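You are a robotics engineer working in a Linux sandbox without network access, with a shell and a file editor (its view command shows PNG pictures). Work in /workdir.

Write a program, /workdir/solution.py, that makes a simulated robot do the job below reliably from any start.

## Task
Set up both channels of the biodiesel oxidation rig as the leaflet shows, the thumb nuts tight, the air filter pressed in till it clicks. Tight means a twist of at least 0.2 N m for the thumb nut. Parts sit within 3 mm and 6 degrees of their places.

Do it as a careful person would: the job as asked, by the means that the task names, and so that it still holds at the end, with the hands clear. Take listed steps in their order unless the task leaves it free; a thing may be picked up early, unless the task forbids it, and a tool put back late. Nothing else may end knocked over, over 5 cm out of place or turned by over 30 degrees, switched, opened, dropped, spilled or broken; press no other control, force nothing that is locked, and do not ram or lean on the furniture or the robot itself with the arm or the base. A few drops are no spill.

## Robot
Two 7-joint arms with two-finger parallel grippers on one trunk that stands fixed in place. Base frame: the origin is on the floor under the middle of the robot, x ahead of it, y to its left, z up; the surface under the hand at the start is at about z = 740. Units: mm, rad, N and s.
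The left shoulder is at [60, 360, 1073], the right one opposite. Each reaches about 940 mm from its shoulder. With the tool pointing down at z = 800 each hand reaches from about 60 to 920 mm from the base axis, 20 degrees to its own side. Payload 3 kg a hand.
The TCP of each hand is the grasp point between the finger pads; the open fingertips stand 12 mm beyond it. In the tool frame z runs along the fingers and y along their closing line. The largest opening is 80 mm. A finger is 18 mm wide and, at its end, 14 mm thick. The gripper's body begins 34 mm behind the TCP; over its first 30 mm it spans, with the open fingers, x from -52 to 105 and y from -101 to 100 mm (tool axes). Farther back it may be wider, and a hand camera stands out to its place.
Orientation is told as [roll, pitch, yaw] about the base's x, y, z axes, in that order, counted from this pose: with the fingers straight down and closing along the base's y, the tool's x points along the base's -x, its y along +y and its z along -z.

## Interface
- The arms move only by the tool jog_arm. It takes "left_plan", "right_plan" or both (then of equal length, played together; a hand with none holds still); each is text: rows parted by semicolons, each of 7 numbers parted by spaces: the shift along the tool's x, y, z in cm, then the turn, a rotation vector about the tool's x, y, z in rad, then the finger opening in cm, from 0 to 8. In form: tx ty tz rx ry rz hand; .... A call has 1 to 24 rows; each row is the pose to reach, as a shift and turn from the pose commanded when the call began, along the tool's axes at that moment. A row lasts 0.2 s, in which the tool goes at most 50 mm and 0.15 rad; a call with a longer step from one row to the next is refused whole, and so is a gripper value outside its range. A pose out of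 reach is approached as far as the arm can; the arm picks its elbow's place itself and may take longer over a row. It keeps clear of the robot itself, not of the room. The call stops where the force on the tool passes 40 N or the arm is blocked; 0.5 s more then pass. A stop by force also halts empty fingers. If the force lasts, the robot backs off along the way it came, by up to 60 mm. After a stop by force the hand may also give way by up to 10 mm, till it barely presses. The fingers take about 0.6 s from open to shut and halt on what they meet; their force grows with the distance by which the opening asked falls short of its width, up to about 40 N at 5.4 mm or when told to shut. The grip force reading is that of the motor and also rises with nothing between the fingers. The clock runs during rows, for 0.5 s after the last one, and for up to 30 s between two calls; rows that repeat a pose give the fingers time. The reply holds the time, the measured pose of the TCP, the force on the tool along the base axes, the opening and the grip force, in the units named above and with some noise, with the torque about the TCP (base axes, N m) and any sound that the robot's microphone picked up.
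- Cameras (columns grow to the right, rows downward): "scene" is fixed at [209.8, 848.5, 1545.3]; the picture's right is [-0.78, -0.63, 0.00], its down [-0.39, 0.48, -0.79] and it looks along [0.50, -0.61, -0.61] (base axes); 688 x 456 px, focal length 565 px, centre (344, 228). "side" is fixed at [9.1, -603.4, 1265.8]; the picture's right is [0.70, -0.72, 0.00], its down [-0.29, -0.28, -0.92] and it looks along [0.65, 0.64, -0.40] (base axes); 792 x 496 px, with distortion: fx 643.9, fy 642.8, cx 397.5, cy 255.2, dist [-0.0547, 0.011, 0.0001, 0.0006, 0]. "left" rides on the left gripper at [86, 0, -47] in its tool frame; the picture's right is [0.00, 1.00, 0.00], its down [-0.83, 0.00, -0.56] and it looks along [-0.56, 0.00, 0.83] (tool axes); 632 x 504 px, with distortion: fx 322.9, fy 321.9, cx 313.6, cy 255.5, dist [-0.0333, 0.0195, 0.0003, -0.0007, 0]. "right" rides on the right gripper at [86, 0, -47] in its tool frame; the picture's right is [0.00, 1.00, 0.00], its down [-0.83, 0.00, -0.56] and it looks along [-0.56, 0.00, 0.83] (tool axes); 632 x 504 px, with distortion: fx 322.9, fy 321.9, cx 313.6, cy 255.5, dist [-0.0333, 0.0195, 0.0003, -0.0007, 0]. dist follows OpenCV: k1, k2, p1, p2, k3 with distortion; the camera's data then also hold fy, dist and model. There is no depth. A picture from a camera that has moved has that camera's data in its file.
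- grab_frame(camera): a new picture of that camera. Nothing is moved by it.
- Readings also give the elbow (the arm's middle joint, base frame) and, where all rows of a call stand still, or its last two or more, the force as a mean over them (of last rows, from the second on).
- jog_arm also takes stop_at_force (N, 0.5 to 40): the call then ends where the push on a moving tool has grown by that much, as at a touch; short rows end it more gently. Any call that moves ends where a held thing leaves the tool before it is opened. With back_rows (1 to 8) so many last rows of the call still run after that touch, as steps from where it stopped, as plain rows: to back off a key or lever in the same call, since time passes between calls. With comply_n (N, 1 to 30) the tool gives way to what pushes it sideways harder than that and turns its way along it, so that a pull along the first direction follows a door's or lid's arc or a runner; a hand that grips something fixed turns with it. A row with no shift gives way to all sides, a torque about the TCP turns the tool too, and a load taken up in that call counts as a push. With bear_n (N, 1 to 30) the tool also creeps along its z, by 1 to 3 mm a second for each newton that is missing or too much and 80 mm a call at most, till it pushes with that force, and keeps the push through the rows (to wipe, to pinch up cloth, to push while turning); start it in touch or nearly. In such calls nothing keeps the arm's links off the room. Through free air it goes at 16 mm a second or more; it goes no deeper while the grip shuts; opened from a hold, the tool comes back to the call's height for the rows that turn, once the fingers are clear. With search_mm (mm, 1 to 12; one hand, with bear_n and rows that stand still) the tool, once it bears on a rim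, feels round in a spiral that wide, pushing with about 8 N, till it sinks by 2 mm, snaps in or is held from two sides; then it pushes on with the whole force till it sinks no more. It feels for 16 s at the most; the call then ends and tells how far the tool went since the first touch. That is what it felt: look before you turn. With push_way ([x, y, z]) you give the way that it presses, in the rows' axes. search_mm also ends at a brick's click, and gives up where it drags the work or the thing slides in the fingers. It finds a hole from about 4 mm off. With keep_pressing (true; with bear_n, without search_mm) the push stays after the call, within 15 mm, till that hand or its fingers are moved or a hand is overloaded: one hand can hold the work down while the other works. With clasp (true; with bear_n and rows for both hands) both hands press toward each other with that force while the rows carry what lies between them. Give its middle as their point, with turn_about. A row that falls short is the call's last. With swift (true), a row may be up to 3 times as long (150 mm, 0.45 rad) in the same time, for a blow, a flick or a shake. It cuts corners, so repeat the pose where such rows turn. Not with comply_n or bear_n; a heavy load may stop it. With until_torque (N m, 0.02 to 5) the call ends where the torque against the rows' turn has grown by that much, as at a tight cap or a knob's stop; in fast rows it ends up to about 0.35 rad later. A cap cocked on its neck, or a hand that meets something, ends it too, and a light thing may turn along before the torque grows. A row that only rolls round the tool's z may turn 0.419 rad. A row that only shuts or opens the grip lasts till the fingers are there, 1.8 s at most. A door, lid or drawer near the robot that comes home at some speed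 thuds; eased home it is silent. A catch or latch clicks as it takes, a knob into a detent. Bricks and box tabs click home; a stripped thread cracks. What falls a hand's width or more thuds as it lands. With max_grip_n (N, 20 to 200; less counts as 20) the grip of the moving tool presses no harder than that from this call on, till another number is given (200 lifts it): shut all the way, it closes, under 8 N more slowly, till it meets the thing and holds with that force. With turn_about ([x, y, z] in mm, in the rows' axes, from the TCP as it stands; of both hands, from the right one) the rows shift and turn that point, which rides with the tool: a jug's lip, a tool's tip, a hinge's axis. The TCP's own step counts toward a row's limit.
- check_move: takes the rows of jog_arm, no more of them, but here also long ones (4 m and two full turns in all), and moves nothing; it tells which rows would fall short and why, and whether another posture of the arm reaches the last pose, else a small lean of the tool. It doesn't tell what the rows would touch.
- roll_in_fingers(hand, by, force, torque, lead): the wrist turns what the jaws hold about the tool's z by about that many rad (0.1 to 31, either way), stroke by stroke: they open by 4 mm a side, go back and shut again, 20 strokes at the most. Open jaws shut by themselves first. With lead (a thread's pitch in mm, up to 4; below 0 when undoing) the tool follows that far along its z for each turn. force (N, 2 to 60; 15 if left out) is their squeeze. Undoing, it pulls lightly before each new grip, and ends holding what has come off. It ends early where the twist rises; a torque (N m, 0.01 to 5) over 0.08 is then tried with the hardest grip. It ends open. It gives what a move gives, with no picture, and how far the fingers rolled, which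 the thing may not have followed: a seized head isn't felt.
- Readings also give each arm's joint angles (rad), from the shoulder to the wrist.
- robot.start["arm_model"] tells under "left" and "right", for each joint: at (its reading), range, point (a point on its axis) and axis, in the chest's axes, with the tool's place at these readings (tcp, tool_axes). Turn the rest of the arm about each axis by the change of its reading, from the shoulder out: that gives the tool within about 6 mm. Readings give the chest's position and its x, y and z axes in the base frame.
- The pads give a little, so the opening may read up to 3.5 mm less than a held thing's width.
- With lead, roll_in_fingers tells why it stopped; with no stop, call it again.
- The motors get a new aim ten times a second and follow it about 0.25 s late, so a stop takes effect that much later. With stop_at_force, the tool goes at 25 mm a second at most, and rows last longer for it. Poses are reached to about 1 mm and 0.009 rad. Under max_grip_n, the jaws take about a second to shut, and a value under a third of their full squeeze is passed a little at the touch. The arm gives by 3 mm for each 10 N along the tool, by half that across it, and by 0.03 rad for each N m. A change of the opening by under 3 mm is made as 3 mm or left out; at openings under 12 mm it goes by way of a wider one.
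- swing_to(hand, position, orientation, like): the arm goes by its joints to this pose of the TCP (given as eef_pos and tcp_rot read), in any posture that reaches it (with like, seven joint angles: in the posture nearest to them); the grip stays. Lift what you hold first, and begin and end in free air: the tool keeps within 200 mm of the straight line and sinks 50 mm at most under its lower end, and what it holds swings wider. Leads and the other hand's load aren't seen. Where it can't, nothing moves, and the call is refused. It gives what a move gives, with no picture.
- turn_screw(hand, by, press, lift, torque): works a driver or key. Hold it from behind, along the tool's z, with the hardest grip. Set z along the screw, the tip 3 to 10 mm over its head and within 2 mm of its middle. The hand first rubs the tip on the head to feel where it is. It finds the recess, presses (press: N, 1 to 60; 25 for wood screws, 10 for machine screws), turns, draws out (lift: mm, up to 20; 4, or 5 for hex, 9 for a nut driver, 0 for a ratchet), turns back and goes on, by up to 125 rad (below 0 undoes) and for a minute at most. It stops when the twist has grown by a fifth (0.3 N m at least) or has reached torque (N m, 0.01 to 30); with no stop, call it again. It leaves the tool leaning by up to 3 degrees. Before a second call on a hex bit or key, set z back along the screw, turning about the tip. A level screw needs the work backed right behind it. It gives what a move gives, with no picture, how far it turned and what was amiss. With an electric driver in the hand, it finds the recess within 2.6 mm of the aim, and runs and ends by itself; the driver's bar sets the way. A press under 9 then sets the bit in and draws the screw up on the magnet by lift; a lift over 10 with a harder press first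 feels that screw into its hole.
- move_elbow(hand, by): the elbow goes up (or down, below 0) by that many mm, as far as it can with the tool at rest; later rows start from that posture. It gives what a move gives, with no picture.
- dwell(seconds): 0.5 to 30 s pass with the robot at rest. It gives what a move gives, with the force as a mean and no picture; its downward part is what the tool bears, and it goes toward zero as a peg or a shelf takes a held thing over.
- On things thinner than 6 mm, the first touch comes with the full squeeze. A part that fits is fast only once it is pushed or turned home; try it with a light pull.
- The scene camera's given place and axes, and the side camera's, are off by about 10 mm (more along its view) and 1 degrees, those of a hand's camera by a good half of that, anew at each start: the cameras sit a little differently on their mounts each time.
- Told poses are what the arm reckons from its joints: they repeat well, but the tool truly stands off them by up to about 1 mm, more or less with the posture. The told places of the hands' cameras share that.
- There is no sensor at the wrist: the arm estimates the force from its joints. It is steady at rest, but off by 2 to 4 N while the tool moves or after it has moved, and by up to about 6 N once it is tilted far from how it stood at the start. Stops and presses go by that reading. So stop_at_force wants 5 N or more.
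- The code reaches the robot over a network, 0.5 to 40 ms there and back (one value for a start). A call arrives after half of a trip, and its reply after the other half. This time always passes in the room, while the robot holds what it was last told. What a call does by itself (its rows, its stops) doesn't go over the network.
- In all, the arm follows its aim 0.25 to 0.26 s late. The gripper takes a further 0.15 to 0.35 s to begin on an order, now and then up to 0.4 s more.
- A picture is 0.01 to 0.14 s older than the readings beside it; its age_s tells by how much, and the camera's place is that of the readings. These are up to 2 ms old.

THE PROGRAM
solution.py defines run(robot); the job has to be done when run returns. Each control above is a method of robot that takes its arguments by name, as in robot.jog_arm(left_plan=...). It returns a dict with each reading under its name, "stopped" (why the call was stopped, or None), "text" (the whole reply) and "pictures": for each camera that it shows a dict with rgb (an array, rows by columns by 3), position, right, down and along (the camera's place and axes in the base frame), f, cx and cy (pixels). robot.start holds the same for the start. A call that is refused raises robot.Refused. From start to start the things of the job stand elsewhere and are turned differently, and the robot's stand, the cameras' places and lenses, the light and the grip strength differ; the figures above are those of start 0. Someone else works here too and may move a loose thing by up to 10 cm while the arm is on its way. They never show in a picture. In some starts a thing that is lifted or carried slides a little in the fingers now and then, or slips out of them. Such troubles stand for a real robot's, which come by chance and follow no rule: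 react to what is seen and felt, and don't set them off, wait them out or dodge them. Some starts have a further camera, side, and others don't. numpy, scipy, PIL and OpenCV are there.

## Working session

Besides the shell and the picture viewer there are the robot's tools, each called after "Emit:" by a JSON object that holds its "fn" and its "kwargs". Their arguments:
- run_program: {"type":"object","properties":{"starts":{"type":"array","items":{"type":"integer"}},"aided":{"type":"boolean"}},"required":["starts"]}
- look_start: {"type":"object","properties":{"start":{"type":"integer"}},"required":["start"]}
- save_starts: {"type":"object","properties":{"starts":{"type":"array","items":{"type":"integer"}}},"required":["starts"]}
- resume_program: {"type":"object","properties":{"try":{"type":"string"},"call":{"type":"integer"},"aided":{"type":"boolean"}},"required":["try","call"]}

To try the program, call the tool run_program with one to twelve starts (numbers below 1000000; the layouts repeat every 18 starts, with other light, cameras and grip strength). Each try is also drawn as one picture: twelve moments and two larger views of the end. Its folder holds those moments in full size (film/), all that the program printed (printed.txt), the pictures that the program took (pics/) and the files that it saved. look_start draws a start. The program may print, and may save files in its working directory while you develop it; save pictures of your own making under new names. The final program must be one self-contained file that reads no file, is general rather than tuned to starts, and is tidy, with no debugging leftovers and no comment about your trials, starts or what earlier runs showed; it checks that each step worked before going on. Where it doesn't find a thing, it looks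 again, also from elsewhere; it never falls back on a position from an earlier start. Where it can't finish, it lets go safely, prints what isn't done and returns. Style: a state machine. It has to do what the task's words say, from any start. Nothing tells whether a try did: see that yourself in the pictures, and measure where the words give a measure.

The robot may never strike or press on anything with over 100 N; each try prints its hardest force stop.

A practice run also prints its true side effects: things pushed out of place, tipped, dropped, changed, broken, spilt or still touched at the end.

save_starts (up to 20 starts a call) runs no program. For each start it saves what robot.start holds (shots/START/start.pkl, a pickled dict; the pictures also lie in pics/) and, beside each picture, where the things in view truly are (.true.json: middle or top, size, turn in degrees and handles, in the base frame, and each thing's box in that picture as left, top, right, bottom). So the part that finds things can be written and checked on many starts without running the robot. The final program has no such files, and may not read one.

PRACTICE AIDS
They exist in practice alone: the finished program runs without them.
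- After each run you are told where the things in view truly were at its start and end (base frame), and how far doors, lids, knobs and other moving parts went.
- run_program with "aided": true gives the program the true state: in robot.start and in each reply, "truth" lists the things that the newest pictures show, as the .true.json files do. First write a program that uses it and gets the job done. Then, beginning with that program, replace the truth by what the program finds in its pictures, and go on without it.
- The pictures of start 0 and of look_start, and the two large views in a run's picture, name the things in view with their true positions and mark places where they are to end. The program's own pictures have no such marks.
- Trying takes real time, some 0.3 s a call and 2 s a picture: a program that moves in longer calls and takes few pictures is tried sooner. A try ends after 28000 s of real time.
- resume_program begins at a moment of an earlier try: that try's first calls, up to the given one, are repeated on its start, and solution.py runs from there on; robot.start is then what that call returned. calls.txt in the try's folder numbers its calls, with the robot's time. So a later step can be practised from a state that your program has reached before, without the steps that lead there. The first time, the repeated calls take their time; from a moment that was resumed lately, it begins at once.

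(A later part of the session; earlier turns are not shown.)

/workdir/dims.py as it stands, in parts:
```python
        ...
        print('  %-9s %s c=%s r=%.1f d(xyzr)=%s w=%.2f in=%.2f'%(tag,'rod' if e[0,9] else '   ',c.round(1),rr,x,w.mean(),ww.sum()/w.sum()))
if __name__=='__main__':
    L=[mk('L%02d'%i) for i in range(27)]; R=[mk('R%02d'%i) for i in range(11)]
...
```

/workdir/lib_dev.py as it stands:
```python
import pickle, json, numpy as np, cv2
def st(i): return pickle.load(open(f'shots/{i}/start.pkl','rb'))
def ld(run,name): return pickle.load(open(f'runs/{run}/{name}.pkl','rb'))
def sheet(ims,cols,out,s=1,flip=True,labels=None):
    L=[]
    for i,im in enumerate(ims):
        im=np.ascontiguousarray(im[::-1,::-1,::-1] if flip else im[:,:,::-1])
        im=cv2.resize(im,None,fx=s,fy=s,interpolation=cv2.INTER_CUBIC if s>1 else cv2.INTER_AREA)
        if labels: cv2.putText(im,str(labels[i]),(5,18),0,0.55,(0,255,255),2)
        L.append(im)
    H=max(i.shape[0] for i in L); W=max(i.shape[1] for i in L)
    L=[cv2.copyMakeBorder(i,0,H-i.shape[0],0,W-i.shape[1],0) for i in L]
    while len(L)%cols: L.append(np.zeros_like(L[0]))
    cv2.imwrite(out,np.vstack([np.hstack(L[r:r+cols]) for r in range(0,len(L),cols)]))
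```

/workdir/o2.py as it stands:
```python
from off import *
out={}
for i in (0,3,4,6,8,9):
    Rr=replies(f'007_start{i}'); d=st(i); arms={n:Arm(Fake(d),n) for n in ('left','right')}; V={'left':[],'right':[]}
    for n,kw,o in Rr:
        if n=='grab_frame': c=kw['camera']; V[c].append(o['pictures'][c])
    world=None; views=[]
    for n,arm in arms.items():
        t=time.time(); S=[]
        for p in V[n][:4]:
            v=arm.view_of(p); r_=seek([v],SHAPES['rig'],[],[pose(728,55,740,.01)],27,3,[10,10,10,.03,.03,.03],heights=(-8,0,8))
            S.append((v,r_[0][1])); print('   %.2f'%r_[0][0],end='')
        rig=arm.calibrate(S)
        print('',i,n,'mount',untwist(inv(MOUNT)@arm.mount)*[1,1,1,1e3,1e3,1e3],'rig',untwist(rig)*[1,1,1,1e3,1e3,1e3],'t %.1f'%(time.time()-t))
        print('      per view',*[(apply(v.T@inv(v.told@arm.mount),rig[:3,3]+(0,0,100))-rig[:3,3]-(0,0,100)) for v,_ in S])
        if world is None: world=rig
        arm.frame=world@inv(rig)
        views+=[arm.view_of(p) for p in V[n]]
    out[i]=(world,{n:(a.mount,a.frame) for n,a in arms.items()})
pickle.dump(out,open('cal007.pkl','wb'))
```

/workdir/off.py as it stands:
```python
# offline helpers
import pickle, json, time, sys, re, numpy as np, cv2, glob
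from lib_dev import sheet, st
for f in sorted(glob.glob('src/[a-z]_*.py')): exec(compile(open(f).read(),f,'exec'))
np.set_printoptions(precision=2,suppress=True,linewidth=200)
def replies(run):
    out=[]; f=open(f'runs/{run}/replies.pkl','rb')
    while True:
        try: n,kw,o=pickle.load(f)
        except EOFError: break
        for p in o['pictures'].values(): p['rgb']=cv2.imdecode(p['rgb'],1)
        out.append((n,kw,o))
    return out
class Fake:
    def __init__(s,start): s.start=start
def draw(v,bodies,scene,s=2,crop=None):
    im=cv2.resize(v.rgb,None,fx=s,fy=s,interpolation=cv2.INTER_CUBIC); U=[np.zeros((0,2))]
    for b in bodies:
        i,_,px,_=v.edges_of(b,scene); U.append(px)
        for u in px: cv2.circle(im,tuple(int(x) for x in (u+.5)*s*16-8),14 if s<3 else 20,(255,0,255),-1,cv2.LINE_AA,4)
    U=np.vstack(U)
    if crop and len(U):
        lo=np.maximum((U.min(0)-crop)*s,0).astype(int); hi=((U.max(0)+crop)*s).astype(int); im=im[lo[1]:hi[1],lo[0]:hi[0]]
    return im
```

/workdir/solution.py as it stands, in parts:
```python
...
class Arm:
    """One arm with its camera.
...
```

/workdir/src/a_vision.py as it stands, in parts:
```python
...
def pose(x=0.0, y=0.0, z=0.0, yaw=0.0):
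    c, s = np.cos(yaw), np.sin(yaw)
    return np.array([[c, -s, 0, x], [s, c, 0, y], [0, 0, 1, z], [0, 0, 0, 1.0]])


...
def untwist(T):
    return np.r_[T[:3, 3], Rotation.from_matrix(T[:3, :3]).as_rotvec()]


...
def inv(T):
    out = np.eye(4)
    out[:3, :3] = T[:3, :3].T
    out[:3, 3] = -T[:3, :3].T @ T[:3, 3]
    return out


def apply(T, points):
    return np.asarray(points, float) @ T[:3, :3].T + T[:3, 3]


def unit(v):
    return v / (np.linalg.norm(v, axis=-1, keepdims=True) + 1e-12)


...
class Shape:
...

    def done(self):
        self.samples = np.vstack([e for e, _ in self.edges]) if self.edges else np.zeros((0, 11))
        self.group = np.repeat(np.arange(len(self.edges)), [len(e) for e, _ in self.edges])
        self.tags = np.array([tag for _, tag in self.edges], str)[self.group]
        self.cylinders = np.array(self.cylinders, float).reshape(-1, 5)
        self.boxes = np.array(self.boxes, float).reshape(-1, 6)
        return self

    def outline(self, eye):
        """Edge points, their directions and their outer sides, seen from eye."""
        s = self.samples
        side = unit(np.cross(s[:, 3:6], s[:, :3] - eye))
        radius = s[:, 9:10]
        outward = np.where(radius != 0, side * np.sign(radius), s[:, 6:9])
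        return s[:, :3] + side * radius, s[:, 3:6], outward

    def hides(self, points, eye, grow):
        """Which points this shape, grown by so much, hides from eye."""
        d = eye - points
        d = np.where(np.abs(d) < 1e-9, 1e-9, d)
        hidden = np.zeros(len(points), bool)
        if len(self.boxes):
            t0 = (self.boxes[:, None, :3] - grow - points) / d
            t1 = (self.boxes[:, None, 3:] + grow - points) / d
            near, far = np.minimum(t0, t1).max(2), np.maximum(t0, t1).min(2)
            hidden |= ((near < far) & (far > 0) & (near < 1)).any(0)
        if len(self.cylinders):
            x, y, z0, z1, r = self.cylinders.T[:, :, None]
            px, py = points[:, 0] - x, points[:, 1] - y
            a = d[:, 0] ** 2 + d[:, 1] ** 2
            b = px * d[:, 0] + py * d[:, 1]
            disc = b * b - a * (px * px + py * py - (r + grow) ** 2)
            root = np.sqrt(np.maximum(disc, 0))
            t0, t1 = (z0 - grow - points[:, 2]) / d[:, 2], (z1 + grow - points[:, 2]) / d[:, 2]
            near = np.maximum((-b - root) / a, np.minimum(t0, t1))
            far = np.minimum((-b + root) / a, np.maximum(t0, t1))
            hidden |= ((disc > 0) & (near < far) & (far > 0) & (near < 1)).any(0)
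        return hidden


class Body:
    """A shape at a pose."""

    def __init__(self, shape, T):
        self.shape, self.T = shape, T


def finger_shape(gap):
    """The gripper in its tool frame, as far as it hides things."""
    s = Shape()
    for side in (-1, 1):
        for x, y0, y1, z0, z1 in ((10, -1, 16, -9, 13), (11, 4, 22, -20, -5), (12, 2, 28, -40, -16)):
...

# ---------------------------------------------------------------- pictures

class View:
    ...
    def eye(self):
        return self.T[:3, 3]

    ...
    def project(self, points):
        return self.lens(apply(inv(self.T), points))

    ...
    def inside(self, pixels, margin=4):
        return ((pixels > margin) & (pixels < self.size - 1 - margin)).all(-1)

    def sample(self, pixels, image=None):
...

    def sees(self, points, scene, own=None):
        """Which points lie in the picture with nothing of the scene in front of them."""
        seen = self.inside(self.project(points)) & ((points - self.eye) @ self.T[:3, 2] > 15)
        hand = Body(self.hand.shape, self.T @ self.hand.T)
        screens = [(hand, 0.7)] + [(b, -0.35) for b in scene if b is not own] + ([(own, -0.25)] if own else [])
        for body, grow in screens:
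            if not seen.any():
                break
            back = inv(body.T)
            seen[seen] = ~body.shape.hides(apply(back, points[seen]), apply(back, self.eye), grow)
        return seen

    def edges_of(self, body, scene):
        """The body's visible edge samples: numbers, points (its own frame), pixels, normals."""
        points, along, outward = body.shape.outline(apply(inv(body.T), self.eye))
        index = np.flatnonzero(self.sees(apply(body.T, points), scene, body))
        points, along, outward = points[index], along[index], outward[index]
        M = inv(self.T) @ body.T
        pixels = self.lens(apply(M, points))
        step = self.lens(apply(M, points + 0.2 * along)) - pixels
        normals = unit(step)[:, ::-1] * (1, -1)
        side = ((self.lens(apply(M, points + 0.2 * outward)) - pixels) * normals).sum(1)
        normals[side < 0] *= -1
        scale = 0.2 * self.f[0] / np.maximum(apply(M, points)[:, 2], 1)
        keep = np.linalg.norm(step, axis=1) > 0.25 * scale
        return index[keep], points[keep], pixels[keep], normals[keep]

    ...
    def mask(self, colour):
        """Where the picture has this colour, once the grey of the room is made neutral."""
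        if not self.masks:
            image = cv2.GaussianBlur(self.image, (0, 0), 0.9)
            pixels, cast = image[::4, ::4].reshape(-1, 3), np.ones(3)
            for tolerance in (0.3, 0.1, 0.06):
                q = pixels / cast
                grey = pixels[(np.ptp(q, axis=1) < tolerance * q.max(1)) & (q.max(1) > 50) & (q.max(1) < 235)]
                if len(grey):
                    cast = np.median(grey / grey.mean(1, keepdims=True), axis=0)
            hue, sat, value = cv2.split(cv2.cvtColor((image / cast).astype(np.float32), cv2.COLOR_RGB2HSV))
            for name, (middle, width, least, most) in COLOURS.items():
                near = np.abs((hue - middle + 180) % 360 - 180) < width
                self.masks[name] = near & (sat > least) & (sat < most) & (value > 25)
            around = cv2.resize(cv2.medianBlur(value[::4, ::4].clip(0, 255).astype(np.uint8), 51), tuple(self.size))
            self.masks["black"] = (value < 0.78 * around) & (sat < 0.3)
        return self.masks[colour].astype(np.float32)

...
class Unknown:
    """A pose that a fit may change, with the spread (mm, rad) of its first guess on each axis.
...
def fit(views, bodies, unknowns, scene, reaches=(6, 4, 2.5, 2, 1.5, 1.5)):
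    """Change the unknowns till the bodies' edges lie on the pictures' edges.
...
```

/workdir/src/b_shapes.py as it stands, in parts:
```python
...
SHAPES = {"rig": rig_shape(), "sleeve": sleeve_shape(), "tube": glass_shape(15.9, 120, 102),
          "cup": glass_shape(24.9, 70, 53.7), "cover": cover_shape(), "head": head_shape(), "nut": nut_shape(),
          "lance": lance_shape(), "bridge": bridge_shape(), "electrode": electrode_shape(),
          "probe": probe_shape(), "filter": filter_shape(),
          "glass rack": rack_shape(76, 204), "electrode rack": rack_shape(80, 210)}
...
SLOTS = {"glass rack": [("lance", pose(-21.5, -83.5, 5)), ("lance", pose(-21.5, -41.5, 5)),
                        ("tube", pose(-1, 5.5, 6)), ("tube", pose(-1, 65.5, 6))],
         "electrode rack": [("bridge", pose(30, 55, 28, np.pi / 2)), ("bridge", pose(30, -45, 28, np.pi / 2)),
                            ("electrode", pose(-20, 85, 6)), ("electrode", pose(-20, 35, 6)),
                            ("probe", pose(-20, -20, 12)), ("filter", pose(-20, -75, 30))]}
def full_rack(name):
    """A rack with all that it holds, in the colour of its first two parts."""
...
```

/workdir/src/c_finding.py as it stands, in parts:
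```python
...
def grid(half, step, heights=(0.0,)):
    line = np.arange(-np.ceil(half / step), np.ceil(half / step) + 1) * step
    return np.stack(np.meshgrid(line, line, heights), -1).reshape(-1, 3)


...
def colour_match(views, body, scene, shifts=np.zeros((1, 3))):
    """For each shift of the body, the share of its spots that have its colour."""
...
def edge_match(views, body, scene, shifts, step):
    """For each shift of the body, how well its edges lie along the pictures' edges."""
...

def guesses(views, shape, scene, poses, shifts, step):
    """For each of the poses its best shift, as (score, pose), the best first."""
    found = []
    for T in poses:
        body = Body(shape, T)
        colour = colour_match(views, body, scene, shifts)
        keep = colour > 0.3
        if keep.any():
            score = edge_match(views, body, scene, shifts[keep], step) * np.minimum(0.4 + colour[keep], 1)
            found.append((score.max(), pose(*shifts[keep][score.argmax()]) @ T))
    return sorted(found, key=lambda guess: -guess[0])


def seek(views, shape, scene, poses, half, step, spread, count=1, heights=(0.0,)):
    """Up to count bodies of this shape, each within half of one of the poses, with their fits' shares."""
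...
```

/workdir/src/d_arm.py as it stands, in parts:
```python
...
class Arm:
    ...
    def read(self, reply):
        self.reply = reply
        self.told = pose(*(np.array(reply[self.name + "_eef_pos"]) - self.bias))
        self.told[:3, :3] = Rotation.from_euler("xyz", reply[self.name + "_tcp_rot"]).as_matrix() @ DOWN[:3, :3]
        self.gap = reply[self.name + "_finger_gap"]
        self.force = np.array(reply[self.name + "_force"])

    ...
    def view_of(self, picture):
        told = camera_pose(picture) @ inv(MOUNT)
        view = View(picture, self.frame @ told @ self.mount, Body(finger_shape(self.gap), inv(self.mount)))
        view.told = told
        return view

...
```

View /workdir/v/a.png

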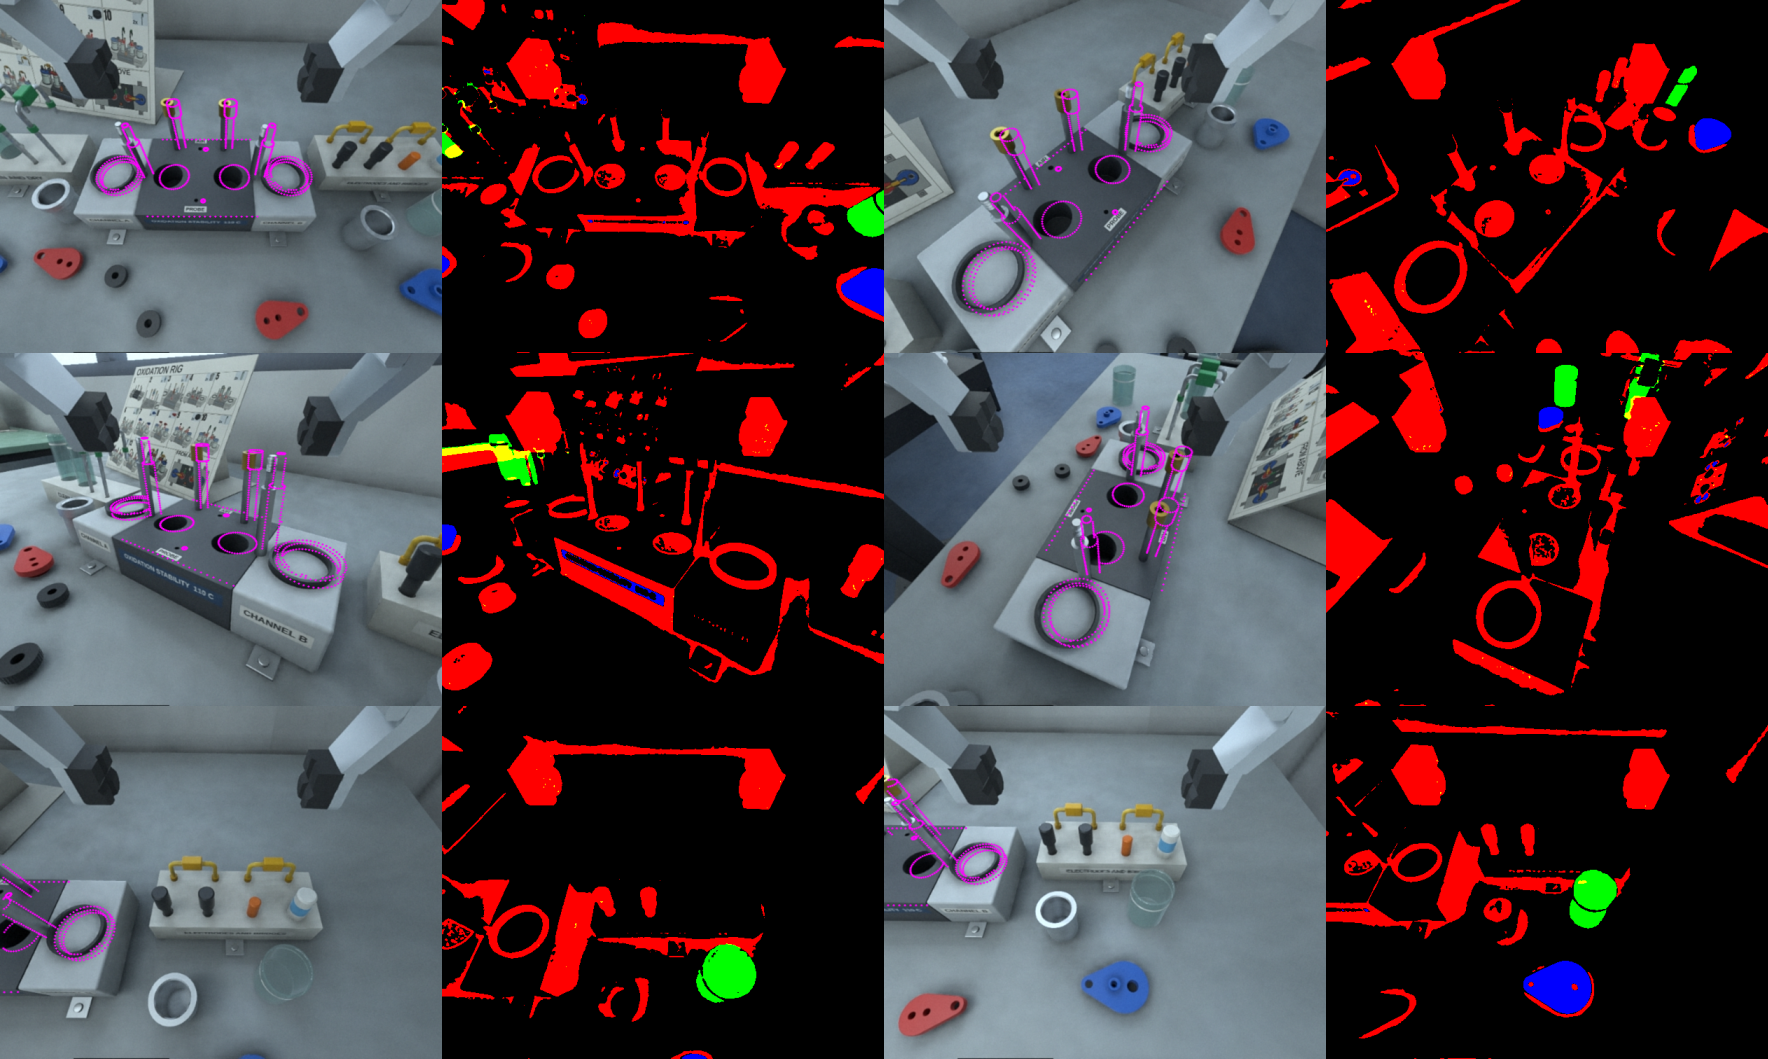

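```bash
cd /workdir && sed -i 's/(value < 0.78 \* around) & (sat < 0.3)/(value < 0.78 * around) \& (sat * value < 22)/' src/a_vision.py && python3 o2.py | grep -v per && cat > o4.py <<'E'
from off import *
cal=pickle.load(open('cal007.pkl','rb'))
def load(i):
    Rr=replies(f'007_start{i}'); d=st(i); arms={n:Arm(Fake(d),n) for n in ('left','right')}; V={'left':[],'right':[]}
    for n,a in arms.items(): a.mount,a.frame=cal[i][1][n]
    for n,kw,o in Rr:
        if n=='grab_frame': c=kw['camera']; V[c].append(arms[c].view_of(o['pictures'][c]))
    return arms,V,Body(SHAPES['rig'],cal[i][0])
if __name__=='__main__':
  for i in (0,3,4,6,8,9):
    arms,V,rig=load(i); scene=[rig]; print('start',i)
    views=[V[n][k] for n in V for k in (0,5)]
    tiles=[(x,y) for x in range(520,900,60) for y in range(-480,600,60)]
    for name in SLOTS:
        t=time.time(); sh=full_rack(name)
        r_=seek(views,sh,scene,[pose(x,y,740,a) for x,y in tiles for a in np.arange(-.3,.31,.075)],30,6,[6,6,0,0,0,.05],2)
        print(name,[(round(float(s),2),untwist(b.T)) for s,b in r_],'t %.1f'%(time.time()-t))
        rack=Body(SHAPES[name],r_[0][1].T); scene+=[rack]+[Body(SHAPES[k],rack.T@T) for k,T in SLOTS[name]]
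    for k in ('cover','head','nut','cup','sleeve'):
        t=time.time()
        yaws=np.arange(0,6.28,.2) if k in('cover','head') else [0]
        r_=seek(views,SHAPES[k],scene,[pose(x,y,740,a) for x,y in tiles for a in yaws],30,3,[4,4,0,0,0,.15*(len(yaws)>1)],4)
        print(k,*['%.2f %s'%(s,untwist(b.T)[[0,1,5]]) for s,b in r_],'t %.1f'%(time.time()-t))
        scene+=[b for s,b in r_[:2]]
E
python3 o4.py
```

```text
   0.87   0.85   0.89   0.86 0 left mount [  1.9    2.08  -2.97 -15.9    7.43   1.4 ] rig [725.02  47.74 740.03   0.     0.    -6.35] t 0.6
   0.91   0.91   0.92   0.86 0 right mount [-7.93 -2.06 -4.22 -9.59 -0.44 -9.73] rig [725.78  49.77 739.99   0.     0.     1.64] t 0.6
   0.85   0.82   0.86   0.85 3 left mount [ 2.07 -0.78 -4.35  4.59  0.54  3.32] rig [723.44  51.04 739.78   0.     0.    -7.32] t 0.6
   0.89   0.87   0.90   0.84 3 right mount [ 3.49 -6.11  2.6  -3.92  0.42 -3.3 ] rig [724.51  49.36 740.08   0.     0.     3.65] t 0.6
   0.90   0.87   0.88   0.89 4 left mount [-5.07  1.02  0.51 -5.14 -8.23 -0.37] rig [724.13  49.52 740.15   0.     0.    -2.12] t 0.6
   0.93   0.93   0.91   0.89 4 right mount [-1.2  -1.35 10.65 -3.52  5.84  6.48] rig [724.81  49.16 739.97   0.     0.     0.18] t 0.6
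   0.89   0.88   0.91   0.89 6 left mount [-1.18 -0.09 12.82  3.71 -4.93  6.58] rig [724.7   47.26 739.72   0.     0.    -2.38] t 0.7
   0.89   0.90   0.90   0.84 6 right mount [ -6.25   1.98  -0.66   3.9   -9.92 -15.4 ] rig [726.08  49.45 740.13   0.     0.     0.4 ] t 0.6
   0.85   0.85   0.87   0.88 8 left mount [-1.15 -1.02 -3.15 -9.12 -1.85  1.41] rig [725.68  48.56 739.64   0.     0.    -1.14] t 0.6
   0.88   0.87   0.86   0.83 8 right mount [-6.07 -2.75  5.61 -4.06 -1.17  1.83] rig [726.23  49.67 740.11   0.     0.     0.38] t 0.6
   0.84   0.83   0.84   0.85 9 left mount [ 1.52 -5.87 12.85 -3.65 -0.01 14.04] rig [725.15  48.63 740.08   0.     0.    -3.83] t 0.6
   0.90   0.88   0.88   0.83 9 right mount [-5.79  5.8  -4.98 -2.08  5.73  0.23] rig [726.49  48.71 739.97   0.     0.     0.57] t 0.6
start 0
glass rack [(0.68, array([778.08, 338.59, 740.  ,   0.  ,   0.  ,  -0.01]))] t 2.4
electrode rack [(0.87, array([ 774.82, -247.39,  740.  ,    0.  ,    0.  ,   -0.01])), (0.29, array([ 776.49, -348.79,  740.  ,    0.  ,    0.  ,    0.03]))] t 3.8
cover 0.92 [ 592.7  -218.53    1.9 ] 0.87 [581.51 327.28  -1.66] t 10.9
head 0.91 [595.56 -88.77  -0.86] 0.74 [576.03 166.37   2.17] 0.26 [552.16 185.94  -0.42] t 10.8
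nut 0.94 [573.22  49.11   0.  ] 0.86 [627.85  85.35   0.  ] 0.44 [652.11 -65.49   0.  ] 0.29 [736.24 251.18   0.  ] t 0.8
cup 0.67 [ 592.39 -308.89    0.  ] 0.33 [848.41 432.69   0.  ] 0.33 [611.55 404.79   0.  ] 0.32 [876.98 347.94   0.  ] t 0.8
sleeve 0.81 [ 684.49 -181.77    0.  ] 0.67 [668.54 229.87   0.  ] 0.61 [723.63 -70.59   0.  ] 0.58 [724.85 166.42   0.  ] t 1.2
start 3
glass rack [(0.6, array([777.09, 341.87, 740.  ,   0.  ,   0.  ,  -0.02]))] t 2.2
electrode rack [(0.82, array([ 772.66, -243.86,  740.  ,    0.  ,    0.  ,   -0.01])), (0.22, array([ 781.26, -346.86,  740.  ,    0.  ,    0.  ,    0.11]))] t 3.7
cover 0.71 [ 593.67 -193.96    1.46] 0.66 [587.74 288.44  -1.81] t 12.3
head 0.71 [559.43 154.95   1.7 ] 0.68 [602.05 -56.41  -1.46] 0.24 [602.6 -84.1   2. ] 0.14 [547.22 182.66  -2.31] t 11.7
nut 0.79 [624.61  63.48   0.  ] 0.78 [578.7   10.99   0.  ] 0.31 [ 700.42 -124.62    0.  ] 0.29 [ 715.99 -236.52    0.  ] t 0.8
cup 0.70 [ 643.02 -308.08    0.  ] 0.60 [642.68 428.81   0.  ] 0.35 [855.14 438.01   0.  ] 0.24 [801.5  390.42   0.  ] t 0.8
sleeve 0.62 [679.95 239.17   0.  ] 0.62 [ 676.47 -147.09    0.  ] 0.51 [721.7  -67.22   0.  ] 0.44 [723.24 169.76   0.  ] t 1.3
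start 4
glass rack [(0.67, array([775.11, 341.06, 740.  ,   0.  ,   0.  ,   0.01])), (0.35, array([800.78, 330.28, 740.  ,   0.  ,   0.  ,  -0.31]))] t 2.2
electrode rack [(0.9, array([ 775.61, -245.75,  740.  ,    0.  ,    0.  ,   -0.  ])), (0.28, array([ 779.51, -143.11,  740.  ,    0.  ,    0.  ,   -0.08]))] t 3.6
cover 0.88 [607.64 294.49  -1.72] 0.87 [ 590.78 -190.29    1.79] 0.32 [ 549.55 -174.23    0.61] t 11.7
head 0.95 [565.46 -41.39  -1.01] 0.93 [562.91 164.87   1.56] 0.28 [549.78 -63.21  -0.22] 0.20 [553.35 190.9   -0.92] t 10.6
nut 0.96 [621.81  88.69   0.  ] 0.48 [723.91 341.54   0.  ] 0.45 [651.46 -63.31   0.  ] 0.43 [648.27 160.88   0.  ] t 0.8
cup 0.72 [ 631.68 -325.77    0.  ] 0.55 [628.03 396.34   0.  ] 0.37 [834.75 432.97   0.  ] 0.21 [753.1  334.36   0.  ] t 0.7
sleeve 0.82 [690.69 227.52   0.  ] 0.81 [ 693.   -170.42    0.  ] 0.57 [724.61 -67.18   0.  ] 0.49 [724.32 167.48   0.  ] t 1.2
start 6
glass rack [(0.63, array([776.53, 338.4 , 740.  ,   0.  ,   0.  ,  -0.  ]))] t 2.1
electrode rack [(0.88, array([ 775.8 , -247.82,  740.  ,    0.  ,    0.  ,   -0.  ])), (0.27, array([ 779.9 , -145.11,  740.  ,    0.  ,    0.  ,   -0.07]))] t 3.8
cover 0.90 [ 584.22 -261.52    1.53] 0.88 [613.43 340.    -1.65] t 9.9
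head 0.94 [555.46 -45.84  -1.35] 0.93 [614.54 214.48   1.33] 0.33 [534.27 -59.97  -0.6 ] t 10.3
nut 0.95 [600.49 146.15   0.  ] 0.94 [550.65  95.7    0.  ] 0.56 [ 681.21 -105.      0.  ] 0.38 [ 719.5  -238.05    0.  ] t 0.8
cup 0.73 [ 682.22 -294.01    0.  ] 0.70 [616.27 423.32   0.  ] 0.42 [853.9  434.51   0.  ] 0.26 [761.25 389.35   0.  ] t 0.7
sleeve 0.77 [692.42 238.22   0.  ] 0.76 [ 657.9 -183.4    0. ] 0.61 [723.67 -70.9    0.  ] 0.54 [724.2  165.43   0.  ] t 1.2
start 8
glass rack [(0.65, array([775.52, 339.86, 740.  ,   0.  ,   0.  ,   0.01]))] t 2.2
electrode rack [(0.87, array([ 777.17, -246.3 ,  740.  ,    0.  ,    0.  ,   -0.  ])), (0.23, array([ 780.99, -348.93,  740.  ,    0.  ,    0.  ,    0.07]))] t 3.8
cover 0.96 [574.45 305.31  -1.7 ] 0.81 [ 587.82 -208.91    1.85] 0.20 [551.66 272.2    0.49] t 10.7
head 0.93 [595.39 171.91   1.86] 0.90 [555.37 -37.44  -1.6 ] 0.22 [546.62 -65.07   1.69] t 11.0
nut 0.93 [579.01  85.15   0.  ] 0.88 [615.53 -29.27   0.  ] 0.52 [ 744.36 -350.29    0.  ] 0.47 [726.56 340.95   0.  ] t 0.9
cup 0.67 [ 663.59 -296.57    0.  ] 0.65 [572.91 396.64   0.  ] 0.40 [856.52 435.06   0.  ] 0.37 [881.91 488.06   0.  ] t 0.8
sleeve 0.79 [ 667.43 -194.72    0.  ] 0.78 [662.68 281.69   0.  ] 0.53 [724.75 -69.56   0.  ] 0.52 [725.09 166.73   0.  ] t 1.2
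start 9
glass rack [(0.62, array([778.04, 339.9 , 740.  ,   0.  ,   0.  ,  -0.01]))] t 2.4
electrode rack [(0.88, array([ 776.01, -246.45,  740.  ,    0.  ,    0.  ,   -0.  ])), (0.29, array([ 780.45, -143.75,  740.  ,    0.  ,    0.  ,   -0.08]))] t 3.9
cover 0.97 [ 594.7  -245.76    2.2 ] 0.84 [572.63 319.26  -1.45] 0.33 [540.66 294.89  -0.39] t 10.7
head 0.89 [589.29 190.95   1.53] 0.88 [ 574.86 -111.     -1.9 ] 0.21 [584.31 214.53  -1.64] 0.20 [ 552.55 -140.31    0.62] t 10.5
nut 0.90 [606.29  -6.52   0.  ] 0.87 [605.95 105.34   0.  ] 0.44 [724.07 331.53   0.  ] 0.36 [675.7  241.37   0.  ] t 0.9
cup 0.74 [ 673.4 -299.4    0. ] 0.63 [638.86 413.06   0.  ] 0.31 [858.08 437.77   0.  ] 0.24 [762.98 391.69   0.  ] t 0.7
sleeve 0.79 [ 680.76 -178.36    0.  ] 0.67 [665.29 264.45   0.  ] 0.59 [724.74 -68.63   0.  ] 0.40 [725.02 167.17   0.  ] t 1.1
```

```bash
cd /workdir && python3 - <<'E'
s=open('/workdir/src/a_vision.py').read()
a=s.index('    def done(self):'); b=s.index('    def outline(self')
s=s[:a]+'''    def done(self):
        self.samples = np.vstack([e for e, _ in self.edges]) if self.edges else np.zeros((0, 11))
        self.group = np.repeat(np.arange(len(self.edges)), [len(e) for e, _ in self.edges])
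        self.tags = np.array([tag for _, tag in self.edges], str)[self.group]
        self.cylinders = np.array(self.cylinders, float).reshape(-1, 5)
        self.boxes = np.array(self.boxes, float).reshape(-1, 6)
        x, y, z0, z1, r = self.cylinders.T
        corners = np.vstack([self.samples[:, :3], self.boxes.reshape(-1, 3), np.c_[x - r, y - r, z0], np.c_[x + r, y + r, z1]])
        self.lo, self.hi = corners.min(0), corners.max(0)
        self.middle, self.radius = (self.lo + self.hi) / 2, np.linalg.norm(self.hi - self.lo) / 2
        return self

'''+s[b:]
a=s.index('    def hides(self'); b=s.index('class Body')
s=s[:a]+'''    def hides(self, points, eye, grow):
        """Which points this shape, grown by so much, hides from eye."""
        d = eye - points
        d = np.where(np.abs(d) < 1e-9, 1e-9, d)

        def crossed(lo, hi):
            t0, t1 = (lo - grow - points) / d, (hi + grow - points) / d
            near, far = np.minimum(t0, t1).max(-1), np.maximum(t0, t1).min(-1)
            return (near < far) & (far > 0) & (near < 1)

        hidden = crossed(self.lo, self.hi)
        if not hidden.any():
            return hidden
        points, d = points[hidden], d[hidden]
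        x, y, z0, z1, r = self.cylinders.T[:, :, None]
        px, py = points[:, 0] - x, points[:, 1] - y
        a = d[:, 0] ** 2 + d[:, 1] ** 2
        b = px * d[:, 0] + py * d[:, 1]
        disc = b * b - a * (px * px + py * py - (r + grow) ** 2)
        root = np.sqrt(np.maximum(disc, 0))
        t0, t1 = (z0 - grow - points[:, 2]) / d[:, 2], (z1 + grow - points[:, 2]) / d[:, 2]
        near = np.maximum((-b - root) / a, np.minimum(t0, t1))
        far = np.minimum((-b + root) / a, np.maximum(t0, t1))
        hidden[hidden] = (((disc > 0) & (near < far) & (far > 0) & (near < 1)).any(0)
                          | crossed(self.boxes[:, None, :3], self.boxes[:, None, 3:]).any(0))
        return hidden


'''+s[b:]
s=s.replace('''        self.shape, self.T = shape, T

''','''        self.shape, self.T = shape, T

    @property
    def middle(self):
        return self.T[:3, :3] @ self.shape.middle + self.T[:3, 3]

''',1)
a=s.index('    def sees(self'); b=s.index('    def edges_of(self')
s=s[:a]+'''    def sees(self, points, scene, own=None):
        """Which points lie in the picture with nothing of the scene in front of them."""
        seen = self.inside(self.project(points)) & ((points - self.eye) @ self.T[:3, 2] > 15)
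        if not seen.any():
            return seen
        hand = Body(self.hand.shape, self.T @ self.hand.T)
        screens = [(hand, 0.7)] + [(b, -0.35) for b in scene if b is not own] + ([(own, -0.25)] if own else [])
        middles = np.array([body.middle for body, _ in screens]) - self.eye
        along = np.maximum(unit(points[seen] - self.eye) @ middles.T, 0).max(0)
        misses = np.sqrt(np.maximum((middles ** 2).sum(1) - along ** 2, 0))
        for (body, grow), miss in zip(screens, misses):
            if miss < body.shape.radius and seen.any():
                back = inv(body.T)
                seen[seen] = ~body.shape.hides(apply(back, points[seen]), apply(back, self.eye), grow)
        return seen

'''+s[b:]
open('/workdir/src/a_vision.py','w').write(s)

s=open('/workdir/src/c_finding.py').read()
a=s.index('def guesses(')
s=s[:a]+'''def has_colour(views, shape, place, turns, shifts):
    """Whether the shape's colour shows anywhere round this place."""
    if shape.colour is None:
        return True
    spots = apply(turns[0], shape.spots.mean(0)) + place + shifts
    for view in views:
        pixels = view.project(spots)
        pixels = pixels[view.inside(pixels)]
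        if len(pixels) and view.sample(pixels, view.mask(shape.colour)).sum() > 1.5:
            return True
    return False


def guesses(views, shape, scene, places, turns, shifts, step):
    """The two best shifts of each turn at each place, as (score, pose), the best first."""
    found = []
    for place in places:
        for T in turns if has_colour(views, shape, place, turns, shifts) else ():
            body = Body(shape, pose(*place) @ T)
            colour = colour_match(views, body, scene, shifts)
            some = shifts[colour > 0.3]
            if len(some):
                score = edge_match(views, body, scene, some, step) * np.minimum(0.4 + colour[colour > 0.3], 1)
                for _ in range(2):
                    best = some[score.argmax()]
                    found.append((score.max(), pose(*best) @ body.T))
                    score[np.linalg.norm(some - best, axis=1) < 20] = 0
    return sorted(found, key=lambda guess: -guess[0])


def seek(views, shape, scene, places, turns, half, step, spread, count=1, heights=(0.0,), allowed=None):
    """Up to count bodies of this shape, each within half of one of the places, with their fits' shares."""
    tried, found = [], []
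    for score, T in guesses(views, shape, scene, places, turns, grid(half, step, heights), step):
        if len(tried) >= 2 * count + 1 or score < 0.08:
            break
        body = Body(shape, T)
        if any(np.linalg.norm((T - other)[:3, 3]) < 8 and np.linalg.norm((T - other)[:3, :3]) < 0.6 for other in tried) \\
                or (allowed and not allowed(body)):
            continue
        tried.append(T)
        (share,), (seen,) = fit(views, [body], [Unknown([body], spread)], scene, (2 * step, 1.5 * step, 3, 2, 1.5))
        if seen > 25 and colour_match(views, body, scene)[0] > 0.3:
            found.append((share, body))
    best = []
    for share, body in sorted(found, key=lambda pair: -pair[0]):
        if all(np.linalg.norm((body.T - other.T)[:2, 3]) > 24 for _, other in best):
            best.append((share, body))
    return best[:count]
'''
open('/workdir/src/c_finding.py','w').write(s)
E
cat > o5.py <<'E'
from o4 import *
for i in (0,3,4,6,8,9):
    arms,V,rig=load(i); scene=[rig]; print('start',i)
    for n,name in (('left','glass rack'),('right','electrode rack')):
        s_=arms[n].side
        views=[V[n][k] for k in (4,5)]
        tiles=[(x,50+s_*y,740) for x in range(520,900,60) for y in range(0,540,60)]
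        t=time.time(); sh=full_rack(name)
        r_=seek(views,sh,scene,tiles,[pose(yaw=a) for a in np.arange(-.3,.31,.075)],30,6,[6,6,0,0,0,.05],1)
        print(name,[(round(float(s),2),untwist(b.T)) for s,b in r_],'t %.1f'%(time.time()-t))
        rack=Body(SHAPES[name],r_[0][1].T); scene+=[rack]+[Body(SHAPES[k],rack.T@T) for k,T in SLOTS[name]]
        views=[V[n][k] for k in (0,4,5)]
        for k in ('cover','head','nut','cup','sleeve'):
            t=time.time()
            yaws=np.arange(0,6.28,.3) if k in('cover','head') else [0]
            r_=seek(views,SHAPES[k],scene,tiles,[pose(yaw=a) for a in yaws],30,3,[4,4,0,0,0,.15*(len(yaws)>1)],3,allowed=lambda b:(np.abs(apply(inv(rig.T),b.T[:3,3])[:2]-(5,0))>(75,163)).any())
            print(' ',k,*['%.2f %s'%(s,untwist(b.T)[[0,1,5]]) for s,b in r_],'t %.1f'%(time.time()-t))
            scene+=[b for s,b in r_[:1] if k!='nut']
E
python3 o5.py
```

```text
start 0
glass rack [(0.7, array([776.28, 339.45, 740.  ,   0.  ,   0.  ,  -0.  ]))] t 0.5
  cover 0.86 [581.54 327.23  -1.66] t 0.5
  head 0.75 [575.28 166.56   2.17] 0.30 [558.39 188.38  -1.13] t 0.4
  nut 1.00 [573.24  49.12   0.  ] 0.84 [627.27  85.52   0.  ] 0.46 [725.32 340.65   0.  ] t 0.3
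  cup 0.38 [610.32 402.31   0.  ] 0.24 [861.55 435.     0.  ] 0.24 [778.4  334.77   0.  ] t 0.3
  sleeve 0.69 [667.8  229.99   0.  ] 0.42 [575.78 327.64   0.  ] 0.34 [609.57 405.13   0.  ] t 0.3
electrode rack [(0.89, array([ 774.78, -247.3 ,  740.  ,    0.  ,    0.  ,   -0.01]))] t 0.7
  cover 0.91 [ 592.72 -218.53    1.9 ] t 0.7
  head 0.92 [595.14 -88.68  -0.86] 0.29 [ 608.61 -110.33    2.39] t 0.6
  nut 0.97 [628.09  85.43   0.  ] 0.87 [573.2   49.14   0.  ] 0.43 [ 723.65 -247.57    0.  ] t 0.3
  cup 0.57 [ 592.24 -307.79    0.  ] t 0.1
  sleeve 0.83 [ 684.2  -181.53    0.  ] 0.36 [ 753.21 -329.77    0.  ] 0.30 [ 591.99 -306.59    0.  ] t 0.4
start 3
glass rack [(0.66, array([773.75, 342.79, 740.  ,   0.  ,   0.  ,  -0.  ]))] t 0.4
  cover 0.68 [586.43 288.75  -1.81] 0.25 [591.74 261.74   2.19] t 0.5
  head 0.66 [558.45 155.34   1.7 ] 0.22 [546.96 182.61  -0.88] t 0.6
  nut 0.91 [624.03  63.44   0.  ] 0.44 [722.18 343.36   0.  ] 0.37 [738.96 250.97   0.  ] t 0.2
  cup 0.55 [642.42 428.64   0.  ] 0.26 [833.15 356.88   0.  ] 0.23 [777.86 337.81   0.  ] t 0.3
  sleeve 0.65 [678.67 239.18   0.  ] 0.25 [645.74 430.9    0.  ] 0.18 [626.2   60.71   0.  ] t 0.3
electrode rack [(0.86, array([ 771.91, -244.34,  740.  ,    0.  ,    0.  ,   -0.01]))] t 0.6
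  cover 0.69 [ 592.3  -194.6     1.48] t 0.7
  head 0.64 [600.37 -56.55  -1.45] 0.23 [601.48 -81.03   1.83] t 0.6
  nut 0.83 [624.81  63.7    0.  ] 0.77 [578.18  11.13   0.  ] 0.42 [ 715.92 -241.13    0.  ] t 0.2
  cup 0.63 [ 643.04 -307.91    0.  ] t 0.1
  sleeve 0.62 [ 675.05 -147.43    0.  ] 0.28 [ 811.8  -300.78    0.  ] 0.27 [ 642.42 -306.69    0.  ] t 0.4
start 4
glass rack [(0.73, array([774.84, 341.26, 740.  ,   0.  ,   0.  ,   0.  ]))] t 0.4
  cover 0.88 [607.5  294.44  -1.72] 0.28 [598.63 265.84   1.72] t 0.7
  head 0.91 [562.79 164.82   1.56] 0.23 [552.12 200.39  -0.97] t 0.4
  nut 0.94 [621.65  88.75   0.  ] 0.51 [722.4  341.41   0.  ] 0.46 [651.1  169.54   0.  ] t 0.3
  cup 0.56 [628.34 395.84   0.  ] 0.26 [826.51 354.79   0.  ] 0.25 [826.41 430.83   0.  ] t 0.3
  sleeve 0.78 [690.25 227.63   0.  ] 0.31 [829.88 357.81   0.  ] 0.30 [829.49 443.68   0.  ] t 0.4
electrode rack [(0.91, array([ 775.62, -245.68,  740.  ,    0.  ,    0.  ,   -0.  ]))] t 0.6
  cover 0.91 [ 590.78 -190.29    1.79] t 0.5
  head 0.97 [565.37 -41.36  -1.01] 0.31 [549.01 -67.78  -0.09] 0.29 [574.37 -66.56   2.63] t 0.4
  nut 0.51 [ 720.54 -246.43    0.  ] 0.43 [650.87 -63.81   0.  ] 0.43 [612.66  80.9    0.  ] t 0.2
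  cup 0.76 [ 631.87 -325.56    0.  ] 0.13 [ 607.22 -310.72    0.  ] t 0.1
  sleeve 0.82 [ 692.85 -170.36    0.  ] 0.37 [ 745.38 -325.25    0.  ] 0.32 [ 744.33 -293.52    0.  ] t 0.3
start 6
glass rack [(0.66, array([775.61, 338.76, 740.  ,   0.  ,   0.  ,   0.  ]))] t 0.5
  cover 0.91 [613.48 340.    -1.64] t 0.6
  head 0.92 [614.58 214.53   1.33] 0.31 [613.91 242.97  -1.99] t 0.5
  nut 0.95 [550.74  95.65   0.  ] 0.93 [600.49 146.19   0.  ] 0.43 [721.45 338.03   0.  ] t 0.3
  cup 0.61 [616.57 423.29   0.  ] 0.33 [830.41 351.1    0.  ] 0.24 [778.75 334.07   0.  ] t 0.3
  sleeve 0.81 [692.47 238.24   0.  ] 0.31 [603.32 337.54   0.  ] 0.31 [616.19 428.72   0.  ] t 0.3
electrode rack [(0.89, array([ 775.72, -247.93,  740.  ,    0.  ,    0.  ,   -0.  ]))] t 0.6
  cover 0.91 [ 584.22 -261.52    1.53] t 0.5
  head 0.98 [555.24 -45.91  -1.35] 0.27 [559.11 -72.81   2.11] t 0.5
  nut 0.43 [ 720.88 -248.43    0.  ] 0.31 [ 760.4  -145.12    0.  ] 0.29 [560.35 -88.3    0.  ] t 0.2
  cup 0.67 [ 682.1  -293.71    0.  ] t 0.1
  sleeve 0.77 [ 657.83 -183.54    0.  ] 0.35 [ 576.72 -239.07    0.  ] 0.32 [ 684.54 -292.74    0.  ] t 0.3
start 8
glass rack [(0.65, array([776.39, 339.97, 740.  ,   0.  ,   0.  ,  -0.  ]))] t 0.4
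  cover 0.96 [574.45 305.3   -1.7 ] 0.22 [550.97 270.86   0.5 ] t 0.7
  head 0.91 [595.3  171.84   1.86] 0.29 [585.63 197.62  -1.44] t 0.4
  nut 0.91 [578.94  84.98   0.  ] 0.48 [724.84 341.41   0.  ] 0.46 [757.89 242.24   0.  ] t 0.2
  cup 0.64 [572.88 396.62   0.  ] 0.41 [812.18 388.74   0.  ] 0.34 [829.93 429.02   0.  ] t 0.2
  sleeve 0.78 [662.65 281.58   0.  ] 0.43 [574.76 402.25   0.  ] 0.17 [579.7   79.21   0.  ] t 0.3
electrode rack [(0.89, array([ 777.21, -246.47,  740.  ,    0.  ,    0.  ,   -0.  ]))] t 0.6
  cover 0.90 [ 587.91 -208.41    1.85] t 0.5
  head 0.92 [555.39 -37.36  -1.6 ] 0.25 [546.5  -65.15   1.68] t 0.4
  nut 0.88 [615.59 -29.31   0.  ] 0.56 [ 747.24 -351.33    0.  ] 0.45 [580.33  80.43   0.  ] t 0.2
  cup 0.58 [ 663.78 -296.51    0.  ] t 0.1
  sleeve 0.80 [ 667.45 -194.77    0.  ] 0.37 [ 747.16 -326.57    0.  ] 0.29 [ 661.76 -295.44    0.  ] t 0.3
start 9
glass rack [(0.65, array([775.45, 340.64, 740.  ,   0.  ,   0.  ,   0.  ]))] t 0.4
  cover 0.82 [572.61 319.34  -1.46] 0.27 [538.66 290.49  -0.27] t 0.5
  head 0.85 [589.04 191.09   1.52] 0.25 [588.56 218.36  -1.78] t 0.3
  nut 0.84 [605.69 105.42   0.  ] 0.45 [816.44 242.09   0.  ] 0.42 [723.96 340.35   0.  ] t 0.3
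  cup 0.56 [638.9  413.02   0.  ] 0.24 [834.61 354.38   0.  ] 0.20 [780.03 335.86   0.  ] t 0.2
  sleeve 0.64 [664.81 264.62   0.  ] 0.35 [568.64 320.81   0.  ] 0.32 [641.81 420.1    0.  ] t 0.3
electrode rack [(0.9, array([ 775.79, -246.66,  740.  ,    0.  ,    0.  ,   -0.  ]))] t 0.6
  cover 0.96 [ 594.73 -245.82    2.2 ] t 0.5
  head 0.88 [ 574.7  -111.11   -1.9 ] 0.39 [ 573.61 -141.11    1.82] 0.26 [ 549.64 -111.99   -1.16] t 0.4
  nut 0.95 [606.14  -6.64   0.  ] 0.50 [ 721.69 -247.04    0.  ] 0.28 [ 695.17 -208.29    0.  ] t 0.3
  cup 0.67 [ 673.25 -299.27    0.  ] t 0.1
  sleeve 0.80 [ 680.42 -178.48    0.  ] 0.38 [ 671.23 -300.05    0.  ] 0.35 [ 745.34 -326.49    0.  ] t 0.4
```

```bash
cd /workdir && cat > o6.py <<'E'
from o4 import *
ims=[]
arms,V,rig=load(4); b=Body(SHAPES['nut'],pose(621.65,88.75,740))
for v in (V['left'][0],V['right'][0]): ims.append(draw(v,[b],[rig],1))
arms,V,rig=load(0); b=Body(SHAPES['cup'],pose(610.3,402.3,740))
for v in V['left'][4:6]: ims.append(draw(v,[b],[rig],1)); ims.append(v.rgb)
arms,V,rig=load(3); b=Body(SHAPES['cover'],pose(586.43,288.75,740,-1.81))
for v in (V['left'][0],*V['left'][4:6]): ims.append(draw(v,[b],[rig],1))
sheet(ims,3,'v/a.png',1)
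E
python3 o6.py
```

```text
(no output)
```

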